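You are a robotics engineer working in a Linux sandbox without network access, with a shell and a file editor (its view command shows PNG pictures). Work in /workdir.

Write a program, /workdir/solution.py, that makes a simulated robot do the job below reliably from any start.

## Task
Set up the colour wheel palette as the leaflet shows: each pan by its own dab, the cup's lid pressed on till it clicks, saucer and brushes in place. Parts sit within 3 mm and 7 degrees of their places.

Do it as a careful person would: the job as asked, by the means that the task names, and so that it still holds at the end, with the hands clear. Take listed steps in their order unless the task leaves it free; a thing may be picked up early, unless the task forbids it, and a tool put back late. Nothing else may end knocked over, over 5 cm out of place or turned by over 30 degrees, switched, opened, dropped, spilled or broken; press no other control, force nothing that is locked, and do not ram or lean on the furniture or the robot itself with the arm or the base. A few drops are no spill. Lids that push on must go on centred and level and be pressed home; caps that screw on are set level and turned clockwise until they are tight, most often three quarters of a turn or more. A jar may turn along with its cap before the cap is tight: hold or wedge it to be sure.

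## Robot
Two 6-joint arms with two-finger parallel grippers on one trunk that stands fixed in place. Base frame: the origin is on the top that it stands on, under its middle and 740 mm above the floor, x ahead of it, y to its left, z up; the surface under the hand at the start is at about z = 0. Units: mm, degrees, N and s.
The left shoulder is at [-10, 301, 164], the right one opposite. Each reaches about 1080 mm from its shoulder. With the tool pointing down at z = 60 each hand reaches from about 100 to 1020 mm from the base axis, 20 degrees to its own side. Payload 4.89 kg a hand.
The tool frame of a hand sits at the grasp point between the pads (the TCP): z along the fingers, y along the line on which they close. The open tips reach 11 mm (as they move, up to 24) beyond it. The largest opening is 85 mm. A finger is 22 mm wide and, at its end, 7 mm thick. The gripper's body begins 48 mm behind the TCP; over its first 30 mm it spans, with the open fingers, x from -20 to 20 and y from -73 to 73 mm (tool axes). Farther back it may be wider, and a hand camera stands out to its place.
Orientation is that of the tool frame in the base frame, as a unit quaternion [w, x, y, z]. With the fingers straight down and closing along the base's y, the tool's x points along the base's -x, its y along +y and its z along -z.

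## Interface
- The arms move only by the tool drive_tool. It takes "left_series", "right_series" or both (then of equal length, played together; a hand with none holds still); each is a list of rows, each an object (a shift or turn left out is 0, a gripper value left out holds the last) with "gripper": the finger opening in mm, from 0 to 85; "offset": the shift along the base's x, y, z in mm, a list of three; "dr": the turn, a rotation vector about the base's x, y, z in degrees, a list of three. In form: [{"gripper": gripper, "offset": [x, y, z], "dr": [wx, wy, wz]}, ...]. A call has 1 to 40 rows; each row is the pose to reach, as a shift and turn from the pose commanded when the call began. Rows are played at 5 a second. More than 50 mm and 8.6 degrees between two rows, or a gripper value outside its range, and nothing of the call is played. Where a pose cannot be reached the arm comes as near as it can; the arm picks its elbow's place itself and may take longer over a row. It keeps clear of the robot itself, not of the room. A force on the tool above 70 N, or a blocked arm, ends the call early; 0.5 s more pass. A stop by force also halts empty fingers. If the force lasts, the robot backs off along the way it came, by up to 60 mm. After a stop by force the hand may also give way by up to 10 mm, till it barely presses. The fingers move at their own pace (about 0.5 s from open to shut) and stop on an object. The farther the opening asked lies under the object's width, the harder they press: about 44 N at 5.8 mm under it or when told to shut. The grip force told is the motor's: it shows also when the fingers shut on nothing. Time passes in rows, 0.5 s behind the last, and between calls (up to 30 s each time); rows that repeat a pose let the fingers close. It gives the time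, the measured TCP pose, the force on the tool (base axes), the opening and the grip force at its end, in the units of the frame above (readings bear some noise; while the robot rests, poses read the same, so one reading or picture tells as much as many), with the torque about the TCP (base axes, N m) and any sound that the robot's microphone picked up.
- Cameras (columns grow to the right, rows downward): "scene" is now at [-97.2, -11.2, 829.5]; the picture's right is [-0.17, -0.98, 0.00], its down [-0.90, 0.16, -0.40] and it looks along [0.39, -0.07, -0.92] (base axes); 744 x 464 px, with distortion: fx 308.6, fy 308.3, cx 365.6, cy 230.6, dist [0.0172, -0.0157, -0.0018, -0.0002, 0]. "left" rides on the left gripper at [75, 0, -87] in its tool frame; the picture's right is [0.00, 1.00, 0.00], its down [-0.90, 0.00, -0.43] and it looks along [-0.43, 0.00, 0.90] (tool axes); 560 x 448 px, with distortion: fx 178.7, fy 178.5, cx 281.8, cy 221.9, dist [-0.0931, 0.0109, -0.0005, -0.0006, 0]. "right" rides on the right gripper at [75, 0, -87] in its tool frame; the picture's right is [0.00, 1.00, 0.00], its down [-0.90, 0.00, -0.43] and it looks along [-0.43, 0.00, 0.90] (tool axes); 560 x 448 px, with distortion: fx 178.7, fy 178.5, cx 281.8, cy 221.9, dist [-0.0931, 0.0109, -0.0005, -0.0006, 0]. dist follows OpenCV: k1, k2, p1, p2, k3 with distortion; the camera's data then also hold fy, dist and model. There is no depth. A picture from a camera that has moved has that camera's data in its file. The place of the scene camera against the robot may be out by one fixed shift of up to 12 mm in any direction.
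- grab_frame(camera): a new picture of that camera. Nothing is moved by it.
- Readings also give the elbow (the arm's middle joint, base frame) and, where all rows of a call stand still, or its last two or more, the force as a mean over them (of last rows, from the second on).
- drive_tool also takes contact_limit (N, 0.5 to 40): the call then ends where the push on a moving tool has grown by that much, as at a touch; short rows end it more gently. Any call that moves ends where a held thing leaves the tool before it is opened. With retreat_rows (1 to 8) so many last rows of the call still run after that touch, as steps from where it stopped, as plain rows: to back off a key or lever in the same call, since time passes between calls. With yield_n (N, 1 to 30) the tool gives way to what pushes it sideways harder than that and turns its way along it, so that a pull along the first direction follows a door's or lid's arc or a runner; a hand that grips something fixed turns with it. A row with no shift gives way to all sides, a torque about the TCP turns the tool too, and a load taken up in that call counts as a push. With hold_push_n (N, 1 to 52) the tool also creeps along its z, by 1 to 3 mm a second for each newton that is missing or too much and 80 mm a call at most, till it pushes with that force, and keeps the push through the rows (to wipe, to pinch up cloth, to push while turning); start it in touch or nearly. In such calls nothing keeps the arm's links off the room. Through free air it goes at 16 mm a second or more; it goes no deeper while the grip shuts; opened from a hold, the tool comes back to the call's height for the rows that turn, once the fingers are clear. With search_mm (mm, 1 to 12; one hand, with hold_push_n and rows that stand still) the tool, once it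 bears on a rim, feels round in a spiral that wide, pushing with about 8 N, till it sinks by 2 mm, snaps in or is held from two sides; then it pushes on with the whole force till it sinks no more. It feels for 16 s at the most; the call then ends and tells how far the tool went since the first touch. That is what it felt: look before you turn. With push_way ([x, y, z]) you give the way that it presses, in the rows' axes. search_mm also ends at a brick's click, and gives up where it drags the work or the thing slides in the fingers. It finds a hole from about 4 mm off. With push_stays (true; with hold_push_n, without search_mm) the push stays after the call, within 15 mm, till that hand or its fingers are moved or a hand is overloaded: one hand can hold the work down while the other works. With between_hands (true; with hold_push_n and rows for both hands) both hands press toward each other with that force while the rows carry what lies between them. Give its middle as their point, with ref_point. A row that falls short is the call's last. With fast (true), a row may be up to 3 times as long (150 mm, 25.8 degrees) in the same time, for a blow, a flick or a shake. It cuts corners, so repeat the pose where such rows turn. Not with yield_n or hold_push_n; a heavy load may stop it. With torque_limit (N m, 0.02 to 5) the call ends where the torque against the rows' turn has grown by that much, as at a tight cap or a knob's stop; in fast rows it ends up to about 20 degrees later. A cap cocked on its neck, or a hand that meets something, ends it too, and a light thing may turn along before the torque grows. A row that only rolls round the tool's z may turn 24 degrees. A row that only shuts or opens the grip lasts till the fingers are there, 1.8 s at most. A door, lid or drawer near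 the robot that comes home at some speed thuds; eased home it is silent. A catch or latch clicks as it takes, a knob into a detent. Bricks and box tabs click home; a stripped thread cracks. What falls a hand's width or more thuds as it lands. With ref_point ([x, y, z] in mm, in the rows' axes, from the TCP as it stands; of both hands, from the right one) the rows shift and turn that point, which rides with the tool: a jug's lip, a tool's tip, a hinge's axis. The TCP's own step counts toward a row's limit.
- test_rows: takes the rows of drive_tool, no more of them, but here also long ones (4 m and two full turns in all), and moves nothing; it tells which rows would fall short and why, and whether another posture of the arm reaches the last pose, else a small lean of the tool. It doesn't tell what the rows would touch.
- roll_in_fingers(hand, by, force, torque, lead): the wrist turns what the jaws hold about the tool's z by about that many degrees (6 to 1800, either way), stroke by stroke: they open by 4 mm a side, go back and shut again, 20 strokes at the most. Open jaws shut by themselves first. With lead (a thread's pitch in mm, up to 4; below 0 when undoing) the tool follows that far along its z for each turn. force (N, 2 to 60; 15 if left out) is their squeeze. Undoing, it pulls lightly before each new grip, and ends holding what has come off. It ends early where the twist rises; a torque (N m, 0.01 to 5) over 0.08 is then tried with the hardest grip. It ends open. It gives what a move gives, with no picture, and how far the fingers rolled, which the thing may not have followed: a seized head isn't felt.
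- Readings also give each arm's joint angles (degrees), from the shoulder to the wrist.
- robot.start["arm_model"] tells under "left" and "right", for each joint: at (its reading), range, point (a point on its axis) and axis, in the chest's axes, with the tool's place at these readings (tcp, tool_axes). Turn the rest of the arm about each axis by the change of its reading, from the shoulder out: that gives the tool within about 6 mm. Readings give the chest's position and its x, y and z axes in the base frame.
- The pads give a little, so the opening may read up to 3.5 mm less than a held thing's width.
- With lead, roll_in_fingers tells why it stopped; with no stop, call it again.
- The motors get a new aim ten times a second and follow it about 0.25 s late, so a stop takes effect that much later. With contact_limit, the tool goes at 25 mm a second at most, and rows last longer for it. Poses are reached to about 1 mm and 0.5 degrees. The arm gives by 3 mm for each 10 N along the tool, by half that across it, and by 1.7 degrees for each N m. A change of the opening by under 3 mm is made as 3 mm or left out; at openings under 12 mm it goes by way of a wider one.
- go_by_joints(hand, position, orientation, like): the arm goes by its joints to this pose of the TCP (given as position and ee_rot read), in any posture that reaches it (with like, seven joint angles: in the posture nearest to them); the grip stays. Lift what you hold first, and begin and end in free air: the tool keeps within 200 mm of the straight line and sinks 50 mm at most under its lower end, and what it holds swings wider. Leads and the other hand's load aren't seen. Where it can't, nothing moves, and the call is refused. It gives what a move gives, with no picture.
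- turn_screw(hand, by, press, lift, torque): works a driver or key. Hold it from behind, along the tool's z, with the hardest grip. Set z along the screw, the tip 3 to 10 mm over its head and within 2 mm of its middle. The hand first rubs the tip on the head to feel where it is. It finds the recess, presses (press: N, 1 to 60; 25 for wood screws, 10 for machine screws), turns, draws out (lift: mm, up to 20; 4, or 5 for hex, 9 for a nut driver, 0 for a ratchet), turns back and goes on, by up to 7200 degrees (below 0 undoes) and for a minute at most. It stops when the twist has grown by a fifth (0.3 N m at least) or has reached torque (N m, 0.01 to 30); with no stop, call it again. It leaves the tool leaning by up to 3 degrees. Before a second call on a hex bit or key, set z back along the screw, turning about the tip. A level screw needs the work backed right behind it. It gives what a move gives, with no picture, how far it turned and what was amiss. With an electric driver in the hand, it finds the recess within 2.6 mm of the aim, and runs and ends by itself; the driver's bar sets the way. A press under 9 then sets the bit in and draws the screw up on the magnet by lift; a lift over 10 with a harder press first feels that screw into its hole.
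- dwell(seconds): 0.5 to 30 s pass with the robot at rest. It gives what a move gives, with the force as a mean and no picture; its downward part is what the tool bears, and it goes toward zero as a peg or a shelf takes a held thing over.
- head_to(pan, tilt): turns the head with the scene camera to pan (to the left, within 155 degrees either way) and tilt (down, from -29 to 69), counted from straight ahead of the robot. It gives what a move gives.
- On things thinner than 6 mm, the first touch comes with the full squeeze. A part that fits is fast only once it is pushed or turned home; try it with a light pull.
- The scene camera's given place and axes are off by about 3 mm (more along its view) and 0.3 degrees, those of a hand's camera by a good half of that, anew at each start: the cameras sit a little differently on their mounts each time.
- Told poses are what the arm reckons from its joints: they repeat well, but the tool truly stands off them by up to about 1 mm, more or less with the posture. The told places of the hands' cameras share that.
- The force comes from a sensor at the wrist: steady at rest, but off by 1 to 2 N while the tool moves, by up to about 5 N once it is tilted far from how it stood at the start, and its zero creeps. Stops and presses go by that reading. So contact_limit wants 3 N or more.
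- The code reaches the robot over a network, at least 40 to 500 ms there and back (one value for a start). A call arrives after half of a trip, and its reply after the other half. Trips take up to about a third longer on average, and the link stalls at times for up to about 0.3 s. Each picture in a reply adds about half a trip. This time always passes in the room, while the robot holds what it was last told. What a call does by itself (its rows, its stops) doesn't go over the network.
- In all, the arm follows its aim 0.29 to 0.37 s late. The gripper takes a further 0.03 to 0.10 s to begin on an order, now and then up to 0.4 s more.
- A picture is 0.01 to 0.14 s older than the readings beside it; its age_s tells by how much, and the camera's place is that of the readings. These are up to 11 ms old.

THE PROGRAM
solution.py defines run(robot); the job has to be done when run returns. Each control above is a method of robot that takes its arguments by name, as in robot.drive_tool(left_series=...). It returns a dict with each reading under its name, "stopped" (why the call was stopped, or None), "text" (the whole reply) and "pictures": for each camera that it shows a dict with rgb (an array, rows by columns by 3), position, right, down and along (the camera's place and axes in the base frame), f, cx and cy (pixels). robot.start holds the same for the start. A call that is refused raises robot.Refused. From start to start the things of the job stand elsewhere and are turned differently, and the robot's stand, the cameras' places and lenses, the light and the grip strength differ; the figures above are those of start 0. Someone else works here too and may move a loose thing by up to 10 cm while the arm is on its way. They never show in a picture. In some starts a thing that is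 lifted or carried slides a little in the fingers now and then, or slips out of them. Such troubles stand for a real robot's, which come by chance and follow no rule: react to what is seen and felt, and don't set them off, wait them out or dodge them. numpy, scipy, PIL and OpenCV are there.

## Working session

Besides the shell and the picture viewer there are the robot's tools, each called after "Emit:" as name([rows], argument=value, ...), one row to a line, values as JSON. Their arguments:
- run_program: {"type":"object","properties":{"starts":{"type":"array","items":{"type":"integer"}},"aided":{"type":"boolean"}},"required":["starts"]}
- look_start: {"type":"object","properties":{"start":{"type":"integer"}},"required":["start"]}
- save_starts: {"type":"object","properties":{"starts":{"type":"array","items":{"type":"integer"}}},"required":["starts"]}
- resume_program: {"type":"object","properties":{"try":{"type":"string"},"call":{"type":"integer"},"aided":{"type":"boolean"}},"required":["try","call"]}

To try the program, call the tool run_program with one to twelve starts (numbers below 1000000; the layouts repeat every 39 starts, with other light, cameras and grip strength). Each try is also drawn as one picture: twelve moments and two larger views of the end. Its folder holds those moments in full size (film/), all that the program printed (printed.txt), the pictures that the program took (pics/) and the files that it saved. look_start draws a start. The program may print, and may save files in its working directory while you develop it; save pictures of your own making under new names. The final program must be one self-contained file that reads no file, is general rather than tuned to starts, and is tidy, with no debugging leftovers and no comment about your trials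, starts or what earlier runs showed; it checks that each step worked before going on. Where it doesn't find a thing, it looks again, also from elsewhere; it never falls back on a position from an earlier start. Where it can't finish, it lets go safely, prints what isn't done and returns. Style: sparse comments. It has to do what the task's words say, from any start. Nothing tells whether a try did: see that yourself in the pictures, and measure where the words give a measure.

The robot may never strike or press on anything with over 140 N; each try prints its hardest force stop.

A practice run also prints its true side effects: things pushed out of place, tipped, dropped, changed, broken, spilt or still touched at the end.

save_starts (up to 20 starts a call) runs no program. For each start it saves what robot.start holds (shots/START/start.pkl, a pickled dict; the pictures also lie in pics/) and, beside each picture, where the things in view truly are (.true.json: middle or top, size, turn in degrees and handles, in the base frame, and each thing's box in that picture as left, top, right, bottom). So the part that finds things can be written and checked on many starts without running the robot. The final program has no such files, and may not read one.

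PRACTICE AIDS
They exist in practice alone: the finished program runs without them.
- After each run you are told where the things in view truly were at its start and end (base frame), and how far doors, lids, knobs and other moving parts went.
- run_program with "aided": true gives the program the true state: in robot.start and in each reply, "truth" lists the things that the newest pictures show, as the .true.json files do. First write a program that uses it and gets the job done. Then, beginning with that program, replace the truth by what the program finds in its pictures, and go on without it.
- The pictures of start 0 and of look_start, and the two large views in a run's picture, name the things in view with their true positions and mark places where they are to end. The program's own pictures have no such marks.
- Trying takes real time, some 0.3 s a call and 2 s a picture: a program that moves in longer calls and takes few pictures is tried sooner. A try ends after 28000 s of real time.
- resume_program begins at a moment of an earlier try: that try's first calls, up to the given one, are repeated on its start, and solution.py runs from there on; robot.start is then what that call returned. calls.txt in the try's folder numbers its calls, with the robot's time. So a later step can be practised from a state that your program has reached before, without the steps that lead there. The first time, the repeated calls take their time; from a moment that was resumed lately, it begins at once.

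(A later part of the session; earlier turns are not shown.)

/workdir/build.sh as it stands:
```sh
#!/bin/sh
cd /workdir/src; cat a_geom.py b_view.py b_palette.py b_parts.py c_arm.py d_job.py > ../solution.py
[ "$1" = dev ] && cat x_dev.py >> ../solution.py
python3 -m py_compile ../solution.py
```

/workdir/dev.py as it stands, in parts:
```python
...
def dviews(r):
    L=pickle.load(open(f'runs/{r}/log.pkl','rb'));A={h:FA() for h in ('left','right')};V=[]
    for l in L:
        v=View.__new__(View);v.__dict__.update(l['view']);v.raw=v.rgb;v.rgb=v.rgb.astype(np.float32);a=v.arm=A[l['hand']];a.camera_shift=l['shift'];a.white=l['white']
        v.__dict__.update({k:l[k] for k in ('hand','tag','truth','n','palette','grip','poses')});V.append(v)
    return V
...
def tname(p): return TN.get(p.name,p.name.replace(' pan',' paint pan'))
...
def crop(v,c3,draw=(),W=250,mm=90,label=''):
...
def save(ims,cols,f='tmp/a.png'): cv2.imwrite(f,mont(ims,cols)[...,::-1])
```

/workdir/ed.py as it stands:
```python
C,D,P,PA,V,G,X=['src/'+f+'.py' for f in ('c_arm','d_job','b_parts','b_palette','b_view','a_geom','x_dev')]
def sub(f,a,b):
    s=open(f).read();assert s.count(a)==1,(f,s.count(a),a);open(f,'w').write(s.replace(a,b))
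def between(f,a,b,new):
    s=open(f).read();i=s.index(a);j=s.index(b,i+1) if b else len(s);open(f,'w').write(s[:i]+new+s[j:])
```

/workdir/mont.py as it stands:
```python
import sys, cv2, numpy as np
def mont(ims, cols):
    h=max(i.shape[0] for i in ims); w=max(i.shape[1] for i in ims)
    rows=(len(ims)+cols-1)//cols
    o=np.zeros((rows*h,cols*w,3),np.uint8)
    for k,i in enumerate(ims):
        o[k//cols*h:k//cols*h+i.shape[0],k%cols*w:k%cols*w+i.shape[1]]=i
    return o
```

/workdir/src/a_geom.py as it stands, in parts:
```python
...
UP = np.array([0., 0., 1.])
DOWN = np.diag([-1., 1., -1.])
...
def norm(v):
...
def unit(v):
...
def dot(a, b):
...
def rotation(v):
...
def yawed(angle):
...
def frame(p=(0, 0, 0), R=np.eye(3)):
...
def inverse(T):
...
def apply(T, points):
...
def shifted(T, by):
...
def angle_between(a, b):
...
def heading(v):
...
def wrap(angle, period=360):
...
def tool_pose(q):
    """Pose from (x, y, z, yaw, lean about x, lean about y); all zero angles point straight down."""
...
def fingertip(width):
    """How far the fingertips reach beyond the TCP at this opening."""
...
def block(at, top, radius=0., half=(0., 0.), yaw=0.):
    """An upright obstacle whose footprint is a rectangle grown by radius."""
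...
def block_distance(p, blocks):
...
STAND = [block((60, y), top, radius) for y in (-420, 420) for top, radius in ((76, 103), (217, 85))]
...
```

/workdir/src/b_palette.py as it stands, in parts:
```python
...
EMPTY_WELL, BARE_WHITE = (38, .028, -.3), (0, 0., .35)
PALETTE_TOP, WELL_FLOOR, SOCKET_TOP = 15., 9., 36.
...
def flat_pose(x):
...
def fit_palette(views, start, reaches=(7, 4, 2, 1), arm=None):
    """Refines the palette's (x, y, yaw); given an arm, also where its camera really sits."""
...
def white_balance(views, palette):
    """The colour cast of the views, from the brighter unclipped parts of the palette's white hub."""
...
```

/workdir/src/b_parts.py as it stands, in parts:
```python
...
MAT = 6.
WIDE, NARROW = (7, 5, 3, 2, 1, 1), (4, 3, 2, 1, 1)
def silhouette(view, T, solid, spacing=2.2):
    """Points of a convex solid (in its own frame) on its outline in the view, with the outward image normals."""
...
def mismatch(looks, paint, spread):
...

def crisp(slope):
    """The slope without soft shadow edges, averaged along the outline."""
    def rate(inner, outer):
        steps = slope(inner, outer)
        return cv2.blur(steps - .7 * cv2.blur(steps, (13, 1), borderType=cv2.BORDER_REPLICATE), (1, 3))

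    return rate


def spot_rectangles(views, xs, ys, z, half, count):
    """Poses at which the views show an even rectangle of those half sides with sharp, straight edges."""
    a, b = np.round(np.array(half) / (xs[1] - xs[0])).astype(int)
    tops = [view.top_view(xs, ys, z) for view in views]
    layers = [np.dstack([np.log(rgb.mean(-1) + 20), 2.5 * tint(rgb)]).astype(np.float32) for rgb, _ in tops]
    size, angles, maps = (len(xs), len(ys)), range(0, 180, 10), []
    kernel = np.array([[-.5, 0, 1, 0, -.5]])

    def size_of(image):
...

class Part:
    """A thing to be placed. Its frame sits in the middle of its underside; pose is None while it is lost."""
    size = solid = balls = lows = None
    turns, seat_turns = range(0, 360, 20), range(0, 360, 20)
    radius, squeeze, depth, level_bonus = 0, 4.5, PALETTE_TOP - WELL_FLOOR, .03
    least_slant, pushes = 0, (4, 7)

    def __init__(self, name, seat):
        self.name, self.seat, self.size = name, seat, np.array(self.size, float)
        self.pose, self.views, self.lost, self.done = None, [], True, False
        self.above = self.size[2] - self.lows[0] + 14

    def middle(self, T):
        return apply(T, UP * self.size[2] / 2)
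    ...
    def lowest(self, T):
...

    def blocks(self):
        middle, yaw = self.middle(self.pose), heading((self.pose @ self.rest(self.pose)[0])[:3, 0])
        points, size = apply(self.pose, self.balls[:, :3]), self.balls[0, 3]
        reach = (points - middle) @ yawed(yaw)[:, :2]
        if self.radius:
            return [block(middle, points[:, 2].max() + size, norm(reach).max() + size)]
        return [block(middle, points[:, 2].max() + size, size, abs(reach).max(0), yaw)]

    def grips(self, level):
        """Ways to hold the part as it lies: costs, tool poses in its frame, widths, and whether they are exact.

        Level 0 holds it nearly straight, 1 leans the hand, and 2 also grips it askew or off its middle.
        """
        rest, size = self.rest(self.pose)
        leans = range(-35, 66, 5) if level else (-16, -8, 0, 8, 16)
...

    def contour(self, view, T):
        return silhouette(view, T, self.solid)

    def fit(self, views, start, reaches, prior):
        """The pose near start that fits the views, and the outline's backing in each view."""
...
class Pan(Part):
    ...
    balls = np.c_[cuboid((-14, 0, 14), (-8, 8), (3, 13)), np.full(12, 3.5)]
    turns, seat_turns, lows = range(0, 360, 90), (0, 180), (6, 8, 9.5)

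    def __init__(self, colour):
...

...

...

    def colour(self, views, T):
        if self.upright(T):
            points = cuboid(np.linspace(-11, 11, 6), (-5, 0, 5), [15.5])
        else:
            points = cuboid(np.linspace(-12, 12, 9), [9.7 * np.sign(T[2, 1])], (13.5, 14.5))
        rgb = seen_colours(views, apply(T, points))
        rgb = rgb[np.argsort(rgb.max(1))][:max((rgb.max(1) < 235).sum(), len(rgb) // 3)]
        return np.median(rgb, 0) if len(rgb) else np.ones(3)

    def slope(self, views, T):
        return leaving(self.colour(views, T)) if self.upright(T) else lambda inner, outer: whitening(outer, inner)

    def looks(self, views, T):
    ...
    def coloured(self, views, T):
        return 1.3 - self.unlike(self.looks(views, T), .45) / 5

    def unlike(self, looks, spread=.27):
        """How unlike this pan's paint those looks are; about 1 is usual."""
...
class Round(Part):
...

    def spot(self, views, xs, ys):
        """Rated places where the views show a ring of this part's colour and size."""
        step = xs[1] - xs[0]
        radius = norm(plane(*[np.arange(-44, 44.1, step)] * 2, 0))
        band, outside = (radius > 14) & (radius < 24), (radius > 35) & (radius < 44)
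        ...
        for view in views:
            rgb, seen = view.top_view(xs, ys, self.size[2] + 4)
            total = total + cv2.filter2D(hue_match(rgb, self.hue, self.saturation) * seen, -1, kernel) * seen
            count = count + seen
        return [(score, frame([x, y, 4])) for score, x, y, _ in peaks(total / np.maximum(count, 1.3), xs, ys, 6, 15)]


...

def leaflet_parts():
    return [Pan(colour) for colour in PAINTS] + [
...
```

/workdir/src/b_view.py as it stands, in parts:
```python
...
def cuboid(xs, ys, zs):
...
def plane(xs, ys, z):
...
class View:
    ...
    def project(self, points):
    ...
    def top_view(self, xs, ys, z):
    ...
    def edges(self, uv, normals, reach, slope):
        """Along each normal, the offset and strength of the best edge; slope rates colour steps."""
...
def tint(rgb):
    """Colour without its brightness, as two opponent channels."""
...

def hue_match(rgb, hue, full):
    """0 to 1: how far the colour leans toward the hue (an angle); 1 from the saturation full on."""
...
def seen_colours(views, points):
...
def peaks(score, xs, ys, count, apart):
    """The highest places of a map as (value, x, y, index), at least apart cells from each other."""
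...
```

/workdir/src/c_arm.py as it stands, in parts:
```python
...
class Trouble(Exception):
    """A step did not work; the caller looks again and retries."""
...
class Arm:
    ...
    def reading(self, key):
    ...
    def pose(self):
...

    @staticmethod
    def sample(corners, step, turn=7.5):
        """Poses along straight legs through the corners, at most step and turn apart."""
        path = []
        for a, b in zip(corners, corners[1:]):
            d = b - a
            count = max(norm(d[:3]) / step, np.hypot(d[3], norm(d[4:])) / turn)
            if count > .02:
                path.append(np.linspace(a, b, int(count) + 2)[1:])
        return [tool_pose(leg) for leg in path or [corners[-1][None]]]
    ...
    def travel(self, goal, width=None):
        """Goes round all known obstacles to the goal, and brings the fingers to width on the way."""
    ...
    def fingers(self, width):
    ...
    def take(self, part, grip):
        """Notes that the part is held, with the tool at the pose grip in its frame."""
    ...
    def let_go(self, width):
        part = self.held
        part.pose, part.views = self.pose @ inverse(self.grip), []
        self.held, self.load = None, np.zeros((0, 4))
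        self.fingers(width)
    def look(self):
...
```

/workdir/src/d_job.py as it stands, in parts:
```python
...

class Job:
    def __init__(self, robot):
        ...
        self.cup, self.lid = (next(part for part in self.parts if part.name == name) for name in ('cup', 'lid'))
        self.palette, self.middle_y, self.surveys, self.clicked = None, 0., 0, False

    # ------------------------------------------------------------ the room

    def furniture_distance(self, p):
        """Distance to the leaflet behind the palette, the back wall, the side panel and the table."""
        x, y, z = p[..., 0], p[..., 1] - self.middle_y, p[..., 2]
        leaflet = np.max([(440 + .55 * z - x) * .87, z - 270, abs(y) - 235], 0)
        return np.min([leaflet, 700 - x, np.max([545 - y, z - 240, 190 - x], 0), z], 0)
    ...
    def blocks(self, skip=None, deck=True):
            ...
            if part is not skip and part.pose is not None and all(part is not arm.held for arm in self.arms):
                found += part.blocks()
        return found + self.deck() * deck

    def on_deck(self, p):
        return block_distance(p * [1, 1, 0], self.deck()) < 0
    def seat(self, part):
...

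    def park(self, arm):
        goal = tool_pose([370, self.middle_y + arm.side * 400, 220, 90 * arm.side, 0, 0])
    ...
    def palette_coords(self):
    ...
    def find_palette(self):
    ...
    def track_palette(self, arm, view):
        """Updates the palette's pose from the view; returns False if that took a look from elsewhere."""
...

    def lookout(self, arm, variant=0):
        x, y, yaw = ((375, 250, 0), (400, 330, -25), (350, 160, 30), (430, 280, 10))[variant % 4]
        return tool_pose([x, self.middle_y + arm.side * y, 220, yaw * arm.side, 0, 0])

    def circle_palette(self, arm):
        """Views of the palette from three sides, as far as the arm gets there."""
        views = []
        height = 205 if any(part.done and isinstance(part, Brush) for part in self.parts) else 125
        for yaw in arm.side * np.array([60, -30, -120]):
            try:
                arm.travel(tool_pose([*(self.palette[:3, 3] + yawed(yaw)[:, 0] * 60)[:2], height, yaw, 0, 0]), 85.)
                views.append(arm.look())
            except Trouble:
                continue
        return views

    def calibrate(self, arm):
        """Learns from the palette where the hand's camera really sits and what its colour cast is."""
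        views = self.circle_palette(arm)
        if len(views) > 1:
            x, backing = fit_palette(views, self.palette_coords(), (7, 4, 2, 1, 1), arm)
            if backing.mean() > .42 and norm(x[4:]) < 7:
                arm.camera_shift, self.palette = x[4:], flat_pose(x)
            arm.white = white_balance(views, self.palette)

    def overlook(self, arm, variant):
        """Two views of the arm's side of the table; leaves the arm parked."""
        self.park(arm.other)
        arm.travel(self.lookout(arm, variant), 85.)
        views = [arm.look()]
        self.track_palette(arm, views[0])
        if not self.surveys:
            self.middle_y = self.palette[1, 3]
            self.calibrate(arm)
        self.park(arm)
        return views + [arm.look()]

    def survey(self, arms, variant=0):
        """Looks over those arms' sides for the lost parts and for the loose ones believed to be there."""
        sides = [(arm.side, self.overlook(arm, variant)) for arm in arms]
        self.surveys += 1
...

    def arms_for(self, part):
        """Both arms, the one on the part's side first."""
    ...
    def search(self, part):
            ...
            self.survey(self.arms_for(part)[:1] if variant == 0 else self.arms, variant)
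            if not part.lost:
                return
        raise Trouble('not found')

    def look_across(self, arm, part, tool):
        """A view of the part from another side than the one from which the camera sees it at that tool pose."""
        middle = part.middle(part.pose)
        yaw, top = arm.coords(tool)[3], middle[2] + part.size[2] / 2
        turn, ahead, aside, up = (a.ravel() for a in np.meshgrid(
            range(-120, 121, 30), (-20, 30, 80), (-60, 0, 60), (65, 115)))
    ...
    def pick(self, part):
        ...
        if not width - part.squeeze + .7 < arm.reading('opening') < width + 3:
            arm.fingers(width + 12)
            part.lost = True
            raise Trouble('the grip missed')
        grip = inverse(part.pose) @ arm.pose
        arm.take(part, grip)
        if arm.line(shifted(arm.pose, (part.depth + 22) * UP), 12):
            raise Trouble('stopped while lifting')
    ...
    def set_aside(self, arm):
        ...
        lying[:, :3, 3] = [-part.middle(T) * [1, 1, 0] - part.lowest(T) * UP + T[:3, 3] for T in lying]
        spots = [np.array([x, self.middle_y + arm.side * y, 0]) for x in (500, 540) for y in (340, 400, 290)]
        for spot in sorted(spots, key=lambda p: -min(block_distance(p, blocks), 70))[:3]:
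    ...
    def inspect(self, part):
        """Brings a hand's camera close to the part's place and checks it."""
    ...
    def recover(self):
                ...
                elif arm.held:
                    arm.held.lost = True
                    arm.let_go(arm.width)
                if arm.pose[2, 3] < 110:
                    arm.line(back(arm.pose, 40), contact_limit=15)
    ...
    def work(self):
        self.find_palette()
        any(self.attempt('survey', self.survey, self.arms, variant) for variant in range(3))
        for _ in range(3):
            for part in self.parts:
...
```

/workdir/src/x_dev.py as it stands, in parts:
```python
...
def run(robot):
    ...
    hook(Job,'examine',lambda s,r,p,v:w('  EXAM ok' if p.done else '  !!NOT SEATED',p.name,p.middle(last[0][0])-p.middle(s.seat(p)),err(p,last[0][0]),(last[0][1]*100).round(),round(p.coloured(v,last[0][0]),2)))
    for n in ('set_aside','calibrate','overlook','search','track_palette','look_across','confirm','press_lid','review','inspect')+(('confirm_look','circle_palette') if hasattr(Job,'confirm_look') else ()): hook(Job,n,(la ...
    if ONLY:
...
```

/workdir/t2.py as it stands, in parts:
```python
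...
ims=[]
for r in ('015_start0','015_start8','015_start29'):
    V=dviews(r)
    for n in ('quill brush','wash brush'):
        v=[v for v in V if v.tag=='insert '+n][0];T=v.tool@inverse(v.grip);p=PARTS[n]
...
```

View /workdir/tmp/a.png

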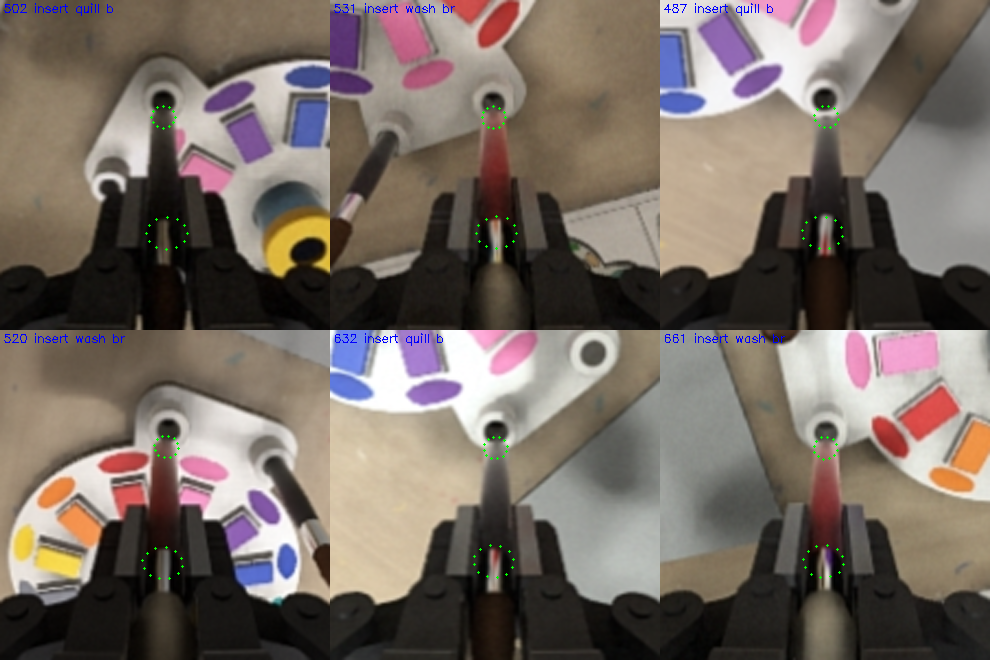

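```bash
cd /workdir && python3 - <<'EOF'
from ed import *
# ---- parts
between(P,"def spot_rectangles(","class Part:",'''def best_turns(rate, layers, seens, angles):
    """Rates each top view turned by each angle; gives the best mean rating per cell and the angle that had it."""
    rows, columns = seens[0].shape
    big, maps = int(np.hypot(rows, columns)), []
    for angle in angles:
        turn = cv2.getRotationMatrix2D((columns / 2, rows / 2), angle, 1)
        turn[:, 2] += (big - columns) / 2, (big - rows) / 2
        total = 0
        for image, seen in zip(layers, seens):
            score = rate(cv2.warpAffine(np.float32(image), turn, (big, big)))
            score = cv2.warpAffine(score, turn, (columns, rows), flags=cv2.WARP_INVERSE_MAP)
            total = total + cv2.dilate(score, np.ones((3, 3))) * seen
        maps.append(total / np.maximum(sum(seens), 1.3))
    return cv2.GaussianBlur(np.max(maps, 0), (0, 0), .8), np.array(angles)[np.argmax(maps, 0)]


def spot_rectangles(views, xs, ys, z, half):
    """Rated poses at which the views show an even rectangle of those half sides with sharp, straight edges."""
    a, b = np.round(np.array(half) / (xs[1] - xs[0])).astype(int)
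    kernel = np.array([[-.5, 0, 1, 0, -.5]])

    def size_of(image):
        return np.sqrt(cv2.transform(image * image, np.ones((1, 3))))

    def rate(image):
        ends = cv2.filter2D(cv2.blur(image, (1, 3)), -1, kernel)
        flanks = cv2.filter2D(cv2.blur(image, (3, 1)), -1, kernel.T)
        busy = size_of(ends) + size_of(flanks)
        inside = cv2.blur(busy, (2 * a - 11, max(2 * b - 11, 1))) * 1.3 + .006
        sides = []
        for bend, axis, window, slack, offset in ((ends, 1, (1, 2 * b - 5), (1, 3), a),
                                                  (flanks, 0, (2 * a - 7, 1), (3, 1), b)):
            line = cv2.dilate(size_of(cv2.blur(bend, window)), np.ones(slack))
            clutter = cv2.dilate(cv2.blur(busy, window), np.ones(slack))
            sides += [np.roll(line, s, axis) / (np.roll(clutter, s, axis) + inside) for s in (-offset, offset)]
        return np.sqrt(np.sqrt(np.prod(np.array(sides) + .1, 0))) - .1

    tops, seens = zip(*(view.top_view(xs, ys, z) for view in views))
    best, angles = best_turns(rate, [shades(rgb) for rgb in tops], seens, range(0, 180, 10))
    return [(score, frame([x, y, z], yawed(angles[at]))) for score, x, y, at in peaks(best, xs, ys, 70, 17)]


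''')
sub(V,"def hue_match(",'''def shades(rgb):
    """Tint and log brightness, weighted so that distances between colours compare."""
    return np.concatenate([2.5 * tint(rgb), np.log(rgb.mean(-1, keepdims=True) + 20)], -1)


def hue_match(''')
sub(P,"""        self.above = self.size[2] - self.lows[0] + 14

""","""
    @staticmethod
    def upright(T):
        return T[2, 2] > .65

""")
sub(P,"""    @staticmethod
    def upright(T):
        return T[2, 2] > .65

    def contour(self, view, T):
        if self.upright(T):
            return silhouette(view, T, self.solid)
        return silhouette(view, T, self.body[np.argsort(apply(T, self.body)[:, 2])[4:]])
""","""    def top_face(self, T):
        return self.body[np.argsort(apply(T, self.body)[:, 2])[4:]]

    def contour(self, view, T):
        return silhouette(view, T, self.solid if self.upright(T) else self.top_face(T))
""")
sub(P,"""        if self.radius:
            return [block(middle""","""        if self.round_now():
            return [block(middle""")
between(P,"    def grips(self, level):","    def contour(self, view, T):",'''    def round_now(self):
        return self.radius > 0 and abs(self.pose[2, 2]) > .65

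    def heights(self):
        """How far above its underside the fingertips may be when they grip it as it lies."""
        return self.lows if self.round_now() or not self.radius else (self.radius - 4.5, self.radius - 3)

    @property
    def above(self):
        return self.rest(self.pose)[1][2] - self.heights()[0] + 14

    def grips(self, level):
        """Ways to hold the part as it lies: costs, tool poses in its frame, widths, openings, and which are exact.

        Level 0 holds it nearly straight, 1 leans the hand, and 2 also grips it askew or off its middle.
        """
        rest, size = self.rest(self.pose)
        leans = range(-35, 66, 5) if level else (-16, -8, 0, 8, 16)
        odd = (-1, 0, 1) if level == 2 else [0]
        turns = range(0, 360, (60 if level == 2 else 20) if self.round_now() else 90)
        lean, turn, low, shift, skew, roll = (
            a.ravel() for a in np.meshgrid(leans, turns, self.heights(), odd, odd, odd))
        width, length = np.where(turn % 180 == 0, size[[1, 0], None], size[:2, None])
        sin = np.sin(np.radians(lean))
        R = rotation(np.outer(lean, [0, 1, 0])) @ DOWN
        tip = np.c_[shift * (0 if self.round_now() else np.minimum(.29 * length, 16)) - 11 * sin, 0 * sin,
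                    low - 2 * abs(lean) / 65 + 11 * abs(sin) + 3.6 * abs(roll) - 10]
        wrist = frame(10 * UP, yawed(turn + 16 * skew) @ rotation(np.outer(roll, [12, 0, 0])))
        tools = rest @ wrist @ frame(tip - fingertip(np.minimum(width, 85) - 2)[:, None] * R[:, :, 2], R)
        slant = angle_between(tools[:, :3, 2], -UP)
        righted = (tools[:, 2, :3] @ (rotation(np.outer(range(-35, 66, 5), [0, 1, 0])) @ DOWN)[:, 2].T).max(1)
        cost = (slant / (3 if self.round_now() else 8) + 12 * (1 - righted) + (low - low.min()) / 2
                + 2.5 * abs(shift) + 2 * abs(skew) + 3 * abs(roll))
        exact = (skew == 0) & (roll == 0) & (slant < 47)
        return [a[width < 60] for a in (cost, tools, width, width + 12 + 8 * abs(skew), exact)]

    def spot_fallen(self, views, area, ground):
        return []

''')
sub(P,"    turns, seat_turns = range(0, 360, 20), range(0, 360, 20)\n","    seat_turns = range(0, 360, 20)\n")
sub(P,"    turns, seat_turns, lows = range(0, 360, 90), (0, 180), (6, 8, 9.5)\n","    seat_turns, lows = (0, 180), (6, 8, 9.5)\n")
between(P,"    def colour(self, views, T):","    def slope(self, views, T):",'''    def colour(self, views, T):
        """The colour of the paint, or of the body's upper face if the pan has fallen over."""
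        if self.upright(T):
            points = cuboid(np.linspace(-11, 11, 6), (-5, 0, 5), [15.5])
        else:
            face = self.top_face(T)
            points = np.vstack([face * t + face.mean(0) * (1 - t) for t in (.15, .3, .45, .6)])
        rgb = seen_colours(views, apply(T, points))
        rgb = rgb[np.argsort(rgb.max(1))][:max((rgb.max(1) < 235).sum(), len(rgb) // 3)]
        return np.median(rgb, 0) if len(rgb) else np.ones(3)

''')
sub(P,"""        return 1.3 - self.unlike(self.looks(views, T), .45) / 5
""","""        looks = self.looks(views, T)
        if self.upright(T):
            return 1.3 - self.unlike(looks, .45) / 5
        return 1.1 - mismatch(looks, BARE_WHITE, .3) / 6 + (self.paint_edge(views, T) - .3) / 2 * (T[2, 2] > -.7)

    def paint_edge(self, views, T):
        \"\"\"0 to 1: how well the strip of paint shows beside the wall of a pan that lies on its side.\"\"\"
        rgb = seen_colours(views, apply(T, cuboid(np.linspace(-12, 12, 9), [9.7 * np.sign(T[2, 1])], (13.5, 14.5))))
        hue, saturation, lightness = self.paint
        expected = np.r_[2.5 * saturation * yawed(hue)[:2, 0], (lightness - BARE_WHITE[2]) / 3]
        step = (shades(rgb) - shades(self.colour(views, T))) * [1, 1, 1 / 3] / dot(expected, expected)
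        along = step @ expected
        return np.clip(along - norm(step * norm(expected) - np.outer(along, unit(expected))), 0, 1).sum() / max(len(rgb), 1)

    def rolled(self, T, roll):
        \"\"\"The pose in which the pan lies where it is at T, rolled by that much from upright.\"\"\"
        other = frame(R=yawed(heading(T[:3, 0])) @ rotation([roll, 0, 0]))
        return shifted(other, (self.middle(T) - self.middle(other)) * [1, 1, 0] + (self.lowest(T) - self.lowest(other)) * UP)

    def measure(self, views, start, reaches=WIDE):
        if self.upright(start):
            return Part.measure(self, views, start, reaches)
        starts = [start] + [self.rolled(start, roll) for roll in (0, 90, -90, 180)]
        starts = [T for T in starts if T is start or T[:3, 2] @ start[:3, 2] < .7]
        return max((Part.measure(self, views, T, reaches) for T in starts),
                   key=lambda found: 2 * mean_backing(found[1]) + min(self.coloured(views, found[0]), 1.1))

    def spot_fallen(self, views, area, ground):
        found = []
        for roll, half, height in ((90, (17, 6.3), 22), (180, (17, 11), 16)):
            turn = frame(R=rotation([roll, 0, 0]))
            for score, face in spot_rectangles(views, *area(1.25), ground + height, half):
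                T = face @ turn @ frame(-self.top_face(turn).mean(0))
                found.append((score - mismatch(self.looks(views, T), BARE_WHITE, .3) / 12, T))
        return found
""")
sub(P,"def crisp(slope):",'''def mean_backing(backing):
    return np.nansum(backing) / max(np.isfinite(backing).sum(), 1)


def crisp(slope):''')
sub(P,'''    def spot(self, views, xs, ys):
        """Rated places where the views show a ring of this part's colour and size."""
        step = xs[1] - xs[0]
        radius = norm(plane(*[np.arange(-44, 44.1, step)] * 2, 0))''','''    def spot(self, views, area, ground):
        """Rated places where the views show a ring of this part's colour and size."""
        xs, ys = area(2.)
        radius = norm(plane(*[np.arange(-44, 44.1, 2)] * 2, 0))''')
sub(P,"view.top_view(xs, ys, self.size[2] + 4)","view.top_view(xs, ys, self.size[2] + ground)")
sub(P,"        return [(score, frame([x, y, 4])) for score, x, y, _ in peaks(total / np.maximum(count, 1.3), xs, ys, 6, 15)]",
"        total = total / np.maximum(count, 1.3)\n        return [(score, frame([x, y, ground])) for score, x, y, _ in peaks(total, xs, ys, 6, 15)]")
between(P,"    def blocks(self):\n        return super().blocks()","def leaflet_parts",'''    def holder(self):
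        return [block(self.pose[:3, 3], 29, 12)] if self.upright(self.pose) else []

    def blocks(self):
        return super().blocks() + self.holder()

    def handle(self, rgb):
        """Grows with a colour's likeness to this brush's handle."""
        return tint(rgb) @ np.float32([3, -3]) if self.red else -np.log(rgb.max(-1) + 15)

    def slope(self, views, T):
        return lambda inner, outer: self.handle(inner) - self.handle(outer)

    def contour(self, view, T):
        """The flanks of the handle and the fronts of its ends."""
        front = unit(apply(inverse(T), view.origin) * [1, 1, 0])
        side, foot = np.cross(UP, front), 22 * self.upright(T)
        pairs = [(5.4 * s * side + z * UP, s * side) for s in (-1, 1) for z in np.linspace(foot + 12, 86, 14)]
        pairs += [(5 * front * (z > 0) + s * side + z * UP, way * UP)
                  for z, way in ((foot, -1), (92, 1)) for s in (-1.5, 0, 1.5)]
        points, outward = np.array(pairs).transpose(1, 0, 2)
        return points, unit(view.project(apply(T, points + outward)) - view.project(apply(T, points)))

    def evidence(self, views, feet, axis=UP):
        """For each of the feet, how well slanting views show the handle with its ferrule, and a holder round it."""
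        total, count, foot = 0, 0, 22 * (axis[2] > .65)
        for view in views:
            ray = view.origin - feet - 100 * axis
            side = unit(np.cross(axis, ray))
            front = np.cross(side, axis)

            def likeness(z, aside=0):
                return self.handle(view.sample(feet + z * axis + aside * side + 5 * front * (aside == 0))[0])

            flanks = [likeness(z) - np.maximum(likeness(z, -11), likeness(z, 11)) for z in range(foot + 12, 90, 9)]
            ends = np.clip([likeness(85) - likeness(101), likeness(foot + 12) - likeness(foot - 10)], -.3, .5)
            holder = [hue_match(view.sample(feet + 22 * axis + 9 * way)[0], 25, .08) for way in (front, side, -side)]
            weight = view.sample(feet + 60 * axis)[1] * np.clip((angle_between(ray, axis) - 8.5) / 13, 0, 1)
            total = total + weight * np.array([np.clip(flanks, -.3, .5).mean(0) + ends.mean(0), np.mean(holder, 0)])
            count = count + weight
        return total / np.maximum(count, .5)

    def coloured(self, views, T):
        return self.evidence(views, T[None, :3, 3], T[:3, 2])[0, 0] + .1

    def spot(self, views, area, ground):
        xs, ys = area(2.)
        handle, holder = self.evidence(views, plane(xs, ys, MAT))
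        score = cv2.GaussianBlur(handle + holder / 2 - .5, (0, 0), .7)
        return [(score, frame([x, y, MAT])) for score, x, y, _ in peaks(score, xs, ys, 6, 10)]

    def spot_fallen(self, views, area, ground):
        def rate(image):
            ridge = np.clip(image - np.maximum(np.roll(image, 5, 0), np.roll(image, -5, 0)), -.3, .5)
            beyond = np.minimum(*(np.roll(cv2.blur(ridge, (7, 1)), s, 1) for s in (-28, 28)))
            return 2 * cv2.blur(ridge, (43, 1)) - np.maximum(beyond, 0) * 2

        xs, ys = area(2.)
        tops, seens = zip(*(view.top_view(xs, ys, ground + 6) for view in views))
        layers = [np.where(seen, self.handle(rgb), self.handle(np.float32([[150] * 3]))) for rgb, seen in zip(tops, seens)]
        best, angles = best_turns(rate, layers, seens, range(0, 180, 5))
        return [(score, frame([x, y, ground + 6], yawed(angles[at]) @ rotation([0, 90, 0])) @ frame(-46 * UP))
                for score, x, y, at in peaks(best, xs, ys, 12, 20)]

    def tuft(self, views, T):
        """How much the ferrule and the hair stand out where they would be at this pose."""
        total = 0
        for view in views:
            side = unit(np.cross(T[:3, 2], view.origin - apply(T, 110 * UP)))
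            line = apply(T, cuboid([0], [0], range(98, 128, 3)))
            rgb, seen = view.sample(line + np.multiply.outer([0, -10, 10], side)[:, None])
            total += (np.minimum(norm(shades(rgb[1:]) - shades(rgb[0])).min(0), .4) * seen[0]).mean()
        return total

    def measure(self, views, start, reaches=WIDE):
        if not self.upright(start):
            T, backing = Part.measure(self, views, start, (12, 9, *reaches))
            turned = T @ frame(92 * UP, rotation([180, 0, 0]))
            return Part.measure(self, views, turned, reaches) if self.tuft(views, turned) > self.tuft(views, T) else (T, backing)
        T, backing = self.fit(views, start, reaches, lambda T: np.r_[T[2, 3] - start[2, 3], T[:2, 2] * 100])
        slants = [angle_between(view.origin - apply(T, 100 * UP), UP) for view in views]
        return T, np.array([b.mean() if len(b) > 8 and slant > 14 else np.nan for b, slant in zip(backing, slants)])


''')
# ---- job
sub(D,"z - 270, abs(y) - 235]","z - 285, abs(y) - 310]")
sub(D,"        self.palette, self.middle_y, self.surveys, self.clicked = None, 0., 0, False\n",
"        self.palette, self.middle_y, self.surveys, self.clicked = None, 0., 0, False\n        self.holders = []\n")
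sub(D,"""                found += part.blocks()
        return found + self.deck() * deck""","""                found += part.blocks()
                if part.lost and isinstance(part, Brush):
                    found.append(block(self.seat(part)[:3, 3], 150, 10))
        return found + self.holders + self.deck() * deck""")
sub(D,"    def park(self, arm):",'''    def rise(self):
        """Lifts hands that start low, perhaps behind the leaflet, straight up."""
        for arm in self.arms:
            if arm.pose[2, 3] < 335 and arm.line(shifted(arm.pose, (340 - arm.pose[2, 3]) * UP), 30):
                raise Trouble('the hand cannot rise')

    def park(self, arm):''')
between(D,"    def lookout(","    def arms_for(",'''    def lookout(self, arm, variant=0):
        x, y, yaw = ((375, 250, 0), (400, 330, -25), (350, 160, 30), (400, 480, 60))[variant]
        return tool_pose([x, self.middle_y + arm.side * y, 220, yaw * arm.side, 0, 0])

    def circle_palette(self, arm):
        """Views of the palette from three sides, as far as the arm gets there."""
        views = []
        tall = self.surveys and any((part.done or part.lost) and isinstance(part, Brush) for part in self.parts)
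        for yaw in arm.side * np.array([60, -30, -120]):
            place = self.palette[:3, 3] + yawed(yaw)[:, 0] * 60 + UP * (205 if tall else 125)
            try:
                arm.travel(tool_pose([*place, yaw, 0, 0]), 85.)
                views.append(arm.look())
            except NoWay:
                continue
        return views

    def calibrate(self, arm):
        """Learns from the palette where the hand's camera really sits and what its colour cast is."""
        views = self.circle_palette(arm)
        if len(views) > 1:
            x, backing = fit_palette(views, self.palette_coords(), (7, 4, 2, 1, 1), arm)
            if backing.mean() > .42 and norm(x[4:]) < 7:
                arm.camera_shift, self.palette = x[4:], flat_pose(x)
            arm.white = white_balance(views, self.palette)

    def overlook(self, arm, variant, with_deck):
        """Looks at the arm's side of the table, and perhaps the palette's deck; leaves the arm parked."""
        self.park(arm.other)
        arm.travel(self.lookout(arm, variant), 85.)
        views, regions, outer = [arm.look()], [], variant == 3
        if not outer:
            self.track_palette(arm, views[0])
        if not self.surveys:
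            self.middle_y = self.palette[1, 3]
            self.calibrate(arm)
        elif with_deck:
            regions.append(Region(self.circle_palette(arm), self.palette[:2, 3], (175, 175), True))
        self.park(arm)
        middle = (315, self.middle_y + arm.side * (600 if outer else 260))
        return [r for r in regions if r.views] + [Region(views + [arm.look()], middle, (255, 300), False)]

    def survey(self, arms, variant=0):
        """Looks over those arms' sides for the lost parts and for the loose ones believed to be there."""
        regions = [region for arm in arms for region in self.overlook(arm, variant, arm is arms[0])]
        self.surveys += 1
        wanted = [part for part in self.parts
                  if not part.done and (part.lost or (variant == 0 and self.arms_for(part)[0] in arms))]
        for part in wanted:
            part.lost = True
        for part in wanted:
            if not isinstance(part, Pan):
                self.find_by_colour(part, regions)
        self.find_pans([part for part in wanted if isinstance(part, Pan)], regions)
        for part in wanted:
            if part.lost:
                self.find_fallen(part, regions)

    def candidates(self, regions, spot, count):
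        """The best places from spot in each region at which a lost part could be, as (score, pose, views)."""
        known = STAND + [b for part in self.parts if not part.lost for b in part.blocks()]
        for region in regions:
            found = []
            for score, T in sorted(spot(region.views, region.area, region.ground), key=lambda f: -f[0]):
                p = apply(T, 8 * UP) * [1, 1, 0]
                inside = block_distance(p, self.deck())
                if (block_distance(p, known) > 4 and self.furniture_distance(p + 10 * UP - [25, 0, 0]) > 5
                        and (inside < 12 if region.deck else inside > -6)):
                    found.append((score, T, region.views))
            yield from found[:count]

    def find_by_colour(self, part, regions):
        for score, T, views in sorted(self.candidates(regions, part.spot, 6), key=lambda f: -f[0]):
            if score > .55:
                T, backing = part.measure(views, T)
                if np.nanmax(np.r_[backing, 0]) > .35:
                    return part.found(T, views)

    def find_pans(self, pans, regions):
        def spot(views, area, ground):
            return [(score, shifted(T, -17 * UP)) for score, T in spot_rectangles(views, *area(1.25), ground + 17, (16, 10))]

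        if not pans:
            return
        found, costs = [], []
        for score, start, views in self.candidates(regions, spot, 14):
            T, backing = pans[0].measure(views, start)
            middle, looks = pans[0].middle(T), pans[0].looks(views, T)
            doubt = 5 * max(1.4 - score - np.nan_to_num(backing).max(), 0) + max(abs(middle[2] - start[2, 3] - 8) - 6, 0) / 2
            if pans[0].upright(T) and all(norm(middle - pans[0].middle(other)) > 14 for other, _ in found):
                found.append((T, views))
                costs.append([pan.unlike(looks) + doubt for pan in pans])
        costs = np.vstack(costs + [np.full((len(pans), len(pans)), 4.)])
        for k, n in zip(*linear_sum_assignment(costs)):
            if k < len(found):
                pans[n].found(*found[k])

    def find_fallen(self, part, regions):
        best = 1.3
        for score, T, views in self.candidates(regions, part.spot_fallen, 4):
            T, backing = part.measure(views, T)
            rating = score / 2 + mean_backing(backing) + part.coloured(views, T) / 2
            if rating > best and part.coloured(views, T) > .5:
                best = rating
                part.found(T, views)

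''')
sub(D,"class Job:",'''class Region:
    """A patch of the table, or the palette's deck, with the views that show it."""

    def __init__(self, views, middle, half, deck):
        self.views, self.middle, self.half, self.deck = views, middle, half, deck
        self.ground = PALETTE_TOP - 3 if deck else MAT - 2

    def area(self, step):
        return [middle + np.arange(-half, half, step) for middle, half in zip(self.middle, self.half)]


class Job:''')
sub(P,"    @staticmethod\n    def upright(T):","    def found(self, T, views):\n        self.pose, self.views, self.lost = T, list(views), False\n\n    @staticmethod\n    def upright(T):")
sub(D,"""            if not part.lost:
                return
        raise Trouble('not found')""","""            if part.lost and variant == 0 and isinstance(part, Brush):
                before = part.pose
                self.inspect(part)
                part.pose = before if part.lost else part.pose
            if not part.lost:
                return
        raise Trouble('not found')""")
sub(D,"middle[2] + part.size[2] / 2\n","middle[2] + part.rest(part.pose)[1][2] / 2\n")
sub(D,"        arm.take(part, grip)\n","        if isinstance(part, Brush):\n            self.holders += part.holder()\n        arm.take(part, grip)\n")
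sub(D,"""                    arm.held.lost = True
                    arm.let_go(arm.width)
""","""                    arm.held.lost = True
                    arm.let_go(arm.width + 7)
""")
sub(C,"""        part = self.held
        part.pose, part.views = self.pose @ inverse(self.grip), []
""","""        if not self.held.lost:
            self.held.found(self.pose @ inverse(self.grip), [])
""")
sub(D,"for x in (500, 540) for y in (340, 400, 290)]","for x in (490, 540) for y in (390, 440)]")
sub(D,"        self.find_palette()\n        any(","        self.find_palette()\n        self.rise()\n        any(")
sub(D,"""            arm.fingers(width + 12)
            part.lost = True
            raise Trouble('the grip missed')""","""            part.lost, opening = True, arm.reading('opening')
            arm.fingers(max(opening, width) + 10)
            raise Trouble(f'the grip missed ({opening} mm)')""")
EOF
./build.sh dev
cat > t_fall.py <<'EOF'
from dev import *
class Rob: start={}
ims=[]
def truthpose(p,u):
    T=frame(R=yawed(u['yaw'])) if u['tilt']<45 else frame(R=yawed(u['yaw'])@rotation([90,0,0] if isinstance(p,Pan) else [0,90,0]))
    return shifted(T,np.array(u['centre'])-p.middle(T))
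for r,names in (('015_start7',['teal pan']),('015_start19',['red pan']),('015_start29',['brown pan']),('016_start2',['beige pan','quill brush','wash brush']),('016_start5',['red pan','quill brush','wash brush']),('016_start11',['yellow pan','purple pan','brown pan','quill brush'])):
    V=dviews(r)
    O=[v for v in V if v.tag.startswith('overlook') and v.hand=='right']
    deck=[v for v in V if v.tag.startswith('circle')][-3:]
    if r=='015_start29': O=[v for v in O if 470<v.n<486]
    elif r[2]=='6': O=O[-4:-2]
    O=O[:2];TR=O[1].truth if r[2]=='5' else V[-1].truth
    for name in names:
        j=Job(Rob);j.palette=O[1].palette;j.middle_y=j.palette[1,3];j.surveys=1
        for p in j.parts:
            u=TR.get(tname(p))
            if u and p.name!=name: p.found(truthpose(p,u),[])
            if p.name==name: part,tu=p,u
        regs=[Region(O,(315,j.middle_y-260),(255,300),False)]+[Region(deck,j.palette[:2,3],(175,175),True)]*(r[2]=='6')
        t=time.time()
        j.find_pans([part],regs) if isinstance(part,Pan) else j.find_by_colour(part,regs)
        if not part.lost: print('   upright found!',part.middle(part.pose));part.lost=True
        out=[]
        for score,T,views in j.candidates(regs,part.spot_fallen,4):
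            T,b=part.measure(views,T);c=part.coloured(views,T);out.append((round(score/2+mean_backing(b)+c/2,2),round(norm(part.middle(T)-tu['centre'])),round(score,2),round(mean_backing(b),2),round(c,2)))
        j.find_fallen(part,regs)
        def rep(T): return f"err {part.middle(T)-tu['centre']} tilt {angle_between(T[:3,2],UP):.0f}/{tu['tilt']} yaw {wrap(heading(T[:3,0 if isinstance(part,Pan) else 2])-tu['yaw'],180 if isinstance(part,Pan) else 90):.0f}"
        print(r[4:],name,'LOST' if part.lost else rep(part.pose),str(sorted(out,reverse=True)[:3]).replace('np.float64','').replace('np.float32',''),f'{(time.time()-t)/2:.0f}s')
        W=[v for v in V if v.tag in('look_across '+name,'confirm_look '+name) and v.n>V[-1].n-150][-2:] if r[2]=='6' else [v for v in V if v.tag in('look_across '+name,'pick '+name) and 474<v.n<490][:2] if name=='brown pan' else []
        if W and not part.lost:
            T,b=part.measure(part.views+W[:1],part.pose);T,b=part.measure(W,T);print('        close',rep(T),b,round(part.coloured(W[-1:],T),2))
            for v in W: ims.append(crop(v,tu['centre'],[((0,255,0),apply(T,part.contour(v,T)[0])),((255,0,0),apply(T,part.size[2:]*UP[None]))],W=200,mm=190 if isinstance(part,Brush) else 90))
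save(ims,6)
EOF
python3 t_fall.py 2>&1 | sed 's/(\([0-9.-]*\))/\1/g' | cut -c1-220
```

```text
start7 teal pan err [-0.99  0.87 -1.43] tilt 90/90 yaw -1 [(1.36, 2, 0.58, 0.75, 0.64), (1.28, 3, 0.39, 0.77, 0.62), (1.02, 227, 0.38, 0.36, 0.94)] 3s
start19 red pan err [ 3.56 -0.28 -0.96] tilt 90/90 yaw -1 [(1.48, 4, 0.69, 0.71, 0.86), (1.46, 4, 0.45, 0.73, 1.01), (1.27, 288, 0.41, 0.55, 1.03)] 3s
start29 brown pan err [-1.86  2.03  1.41] tilt 180/180 yaw 0 [(1.69, 3, 0.73, 0.84, 0.98), (1.67, 3, 0.69, 0.84, 0.98), (1.15, 258, 0.35, 0.47, 1.02)] 3s
        close err [-0.31  0.26 -0.51] tilt 180/180 yaw -0 [0.88 0.81] 0.68
start2 beige pan err [-1.91 -0.25  2.49] tilt 75/90 yaw 0 [(1.53, 3, 0.61, 0.74, 0.97), (1.45, 3, 0.45, 0.74, 0.97), (1.2, 327, 0.36, 0.57, 0.9)] 5s
        close err [-0.12 -0.55  0.6 ] tilt 85/90 yaw 0 [0.79 0.69] 1.12
start2 quill brush err [0.84 2.08 1.43] tilt 94/94 yaw -6 [(1.74, 3, 0.91, 0.86, 0.86), (1.35, 288, 0.73, 0.54, 0.89), (1.26, 3, 0.65, 0.66, 0.54)] 2s
        close err [0.13 1.02 0.46] tilt 100/94 yaw -4 [0.81 0.76] 0.81
start2 wash brush err [-0.47  0.23  0.72] tilt 90/89 yaw -2 [(1.94, 1, 1.0, 0.89, 1.1), (1.28, 274, 0.66, 0.47, 0.95), (1.18, 14, 0.63, 0.66, 0.41)] 2s
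        close err [0.02 0.41 1.57] tilt 90/89 yaw -1 [0.88 0.75] 1.1
start5 red pan err [ 1.99 -1.64 -2.19] tilt 90/90 yaw 0 [(1.58, 3, 0.69, 0.73, 1.0), (1.18, 32, 0.59, 0.35, 1.06), (1.16, 378, 0.45, 0.47, 0.93)] 5s
        close err [ 0.9  -6.09 -1.05] tilt 69/90 yaw 3 [0.67 0.75] 0.97
   upright found! [ 356.41 -363.83   76.03]
start5 quill brush err [-1.42  2.9   2.12] tilt 90/90 yaw 0 [(1.61, 4, 0.78, 0.75, 0.93), (1.25, 359, 0.73, 0.58, 0.6), (1.1, 16, 0.47, 0.49, 0.74)] 2s
        close err [-0.68  0.85  0.56] tilt 99/90 yaw 4 [0.86 0.86] 0.79
start5 wash brush err [-2.42  0.2   3.31] tilt 90/93 yaw -4 [(1.93, 4, 1.0, 0.88, 1.1), (1.24, 251, 0.6, 0.47, 0.94), (1.14, 289, 0.57, 0.41, 0.91)] 1s
        close err [-0.53  0.26 -0.09] tilt 94/93 yaw -5 [0.77 0.78] 1.1
   upright found! [282.6  -63.66  22.18]
start11 yellow pan err [-1.01 -1.3   2.29] tilt 90/90 yaw 0 [(1.54, 3, 0.67, 0.71, 1.0), (1.44, 3, 0.49, 0.7, 1.0), (1.14, 289, 0.53, 0.53, 0.69)] 5s
        close err [-0.01 -0.03  0.28] tilt 90/90 yaw -0 [0.76 0.63] 1.14
start11 purple pan err [ 0.47 -0.07 -0.53] tilt 160/153 yaw -0 [(1.59, 1, 0.73, 0.71, 1.03), (1.57, 1, 0.67, 0.72, 1.03), (1.14, 243, 0.53, 0.53, 0.69)] 5s
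        close err [-0.42  1.79  0.44] tilt 90/153 yaw -0 [0.41 0.44] 0.83
start11 brown pan err [0.84 0.65 2.49] tilt 180/180 yaw -0 [(1.62, 3, 0.73, 0.77, 0.98), (1.61, 3, 0.7, 0.77, 0.98), (1.23, 61, 0.34, 0.6, 0.91)] 5s
        close err [0.78 2.78 6.35] tilt 175/180 yaw -1 [nan 0.8] 1.05
   upright found! [ 315.18 -291.34   75.98]
start11 quill brush err [  4.29  -3.59 -14.05] tilt 67/75 yaw -22 [(1.65, 15, 0.98, 0.78, 0.78), (1.17, 17, 0.61, 0.67, 0.39), (1.09, 91, 0.46, 0.5, 0.72)] 2s
        close err [ 1.36 -1.06 -3.49] tilt 77/75 yaw -25 [0.86] 1.1
```

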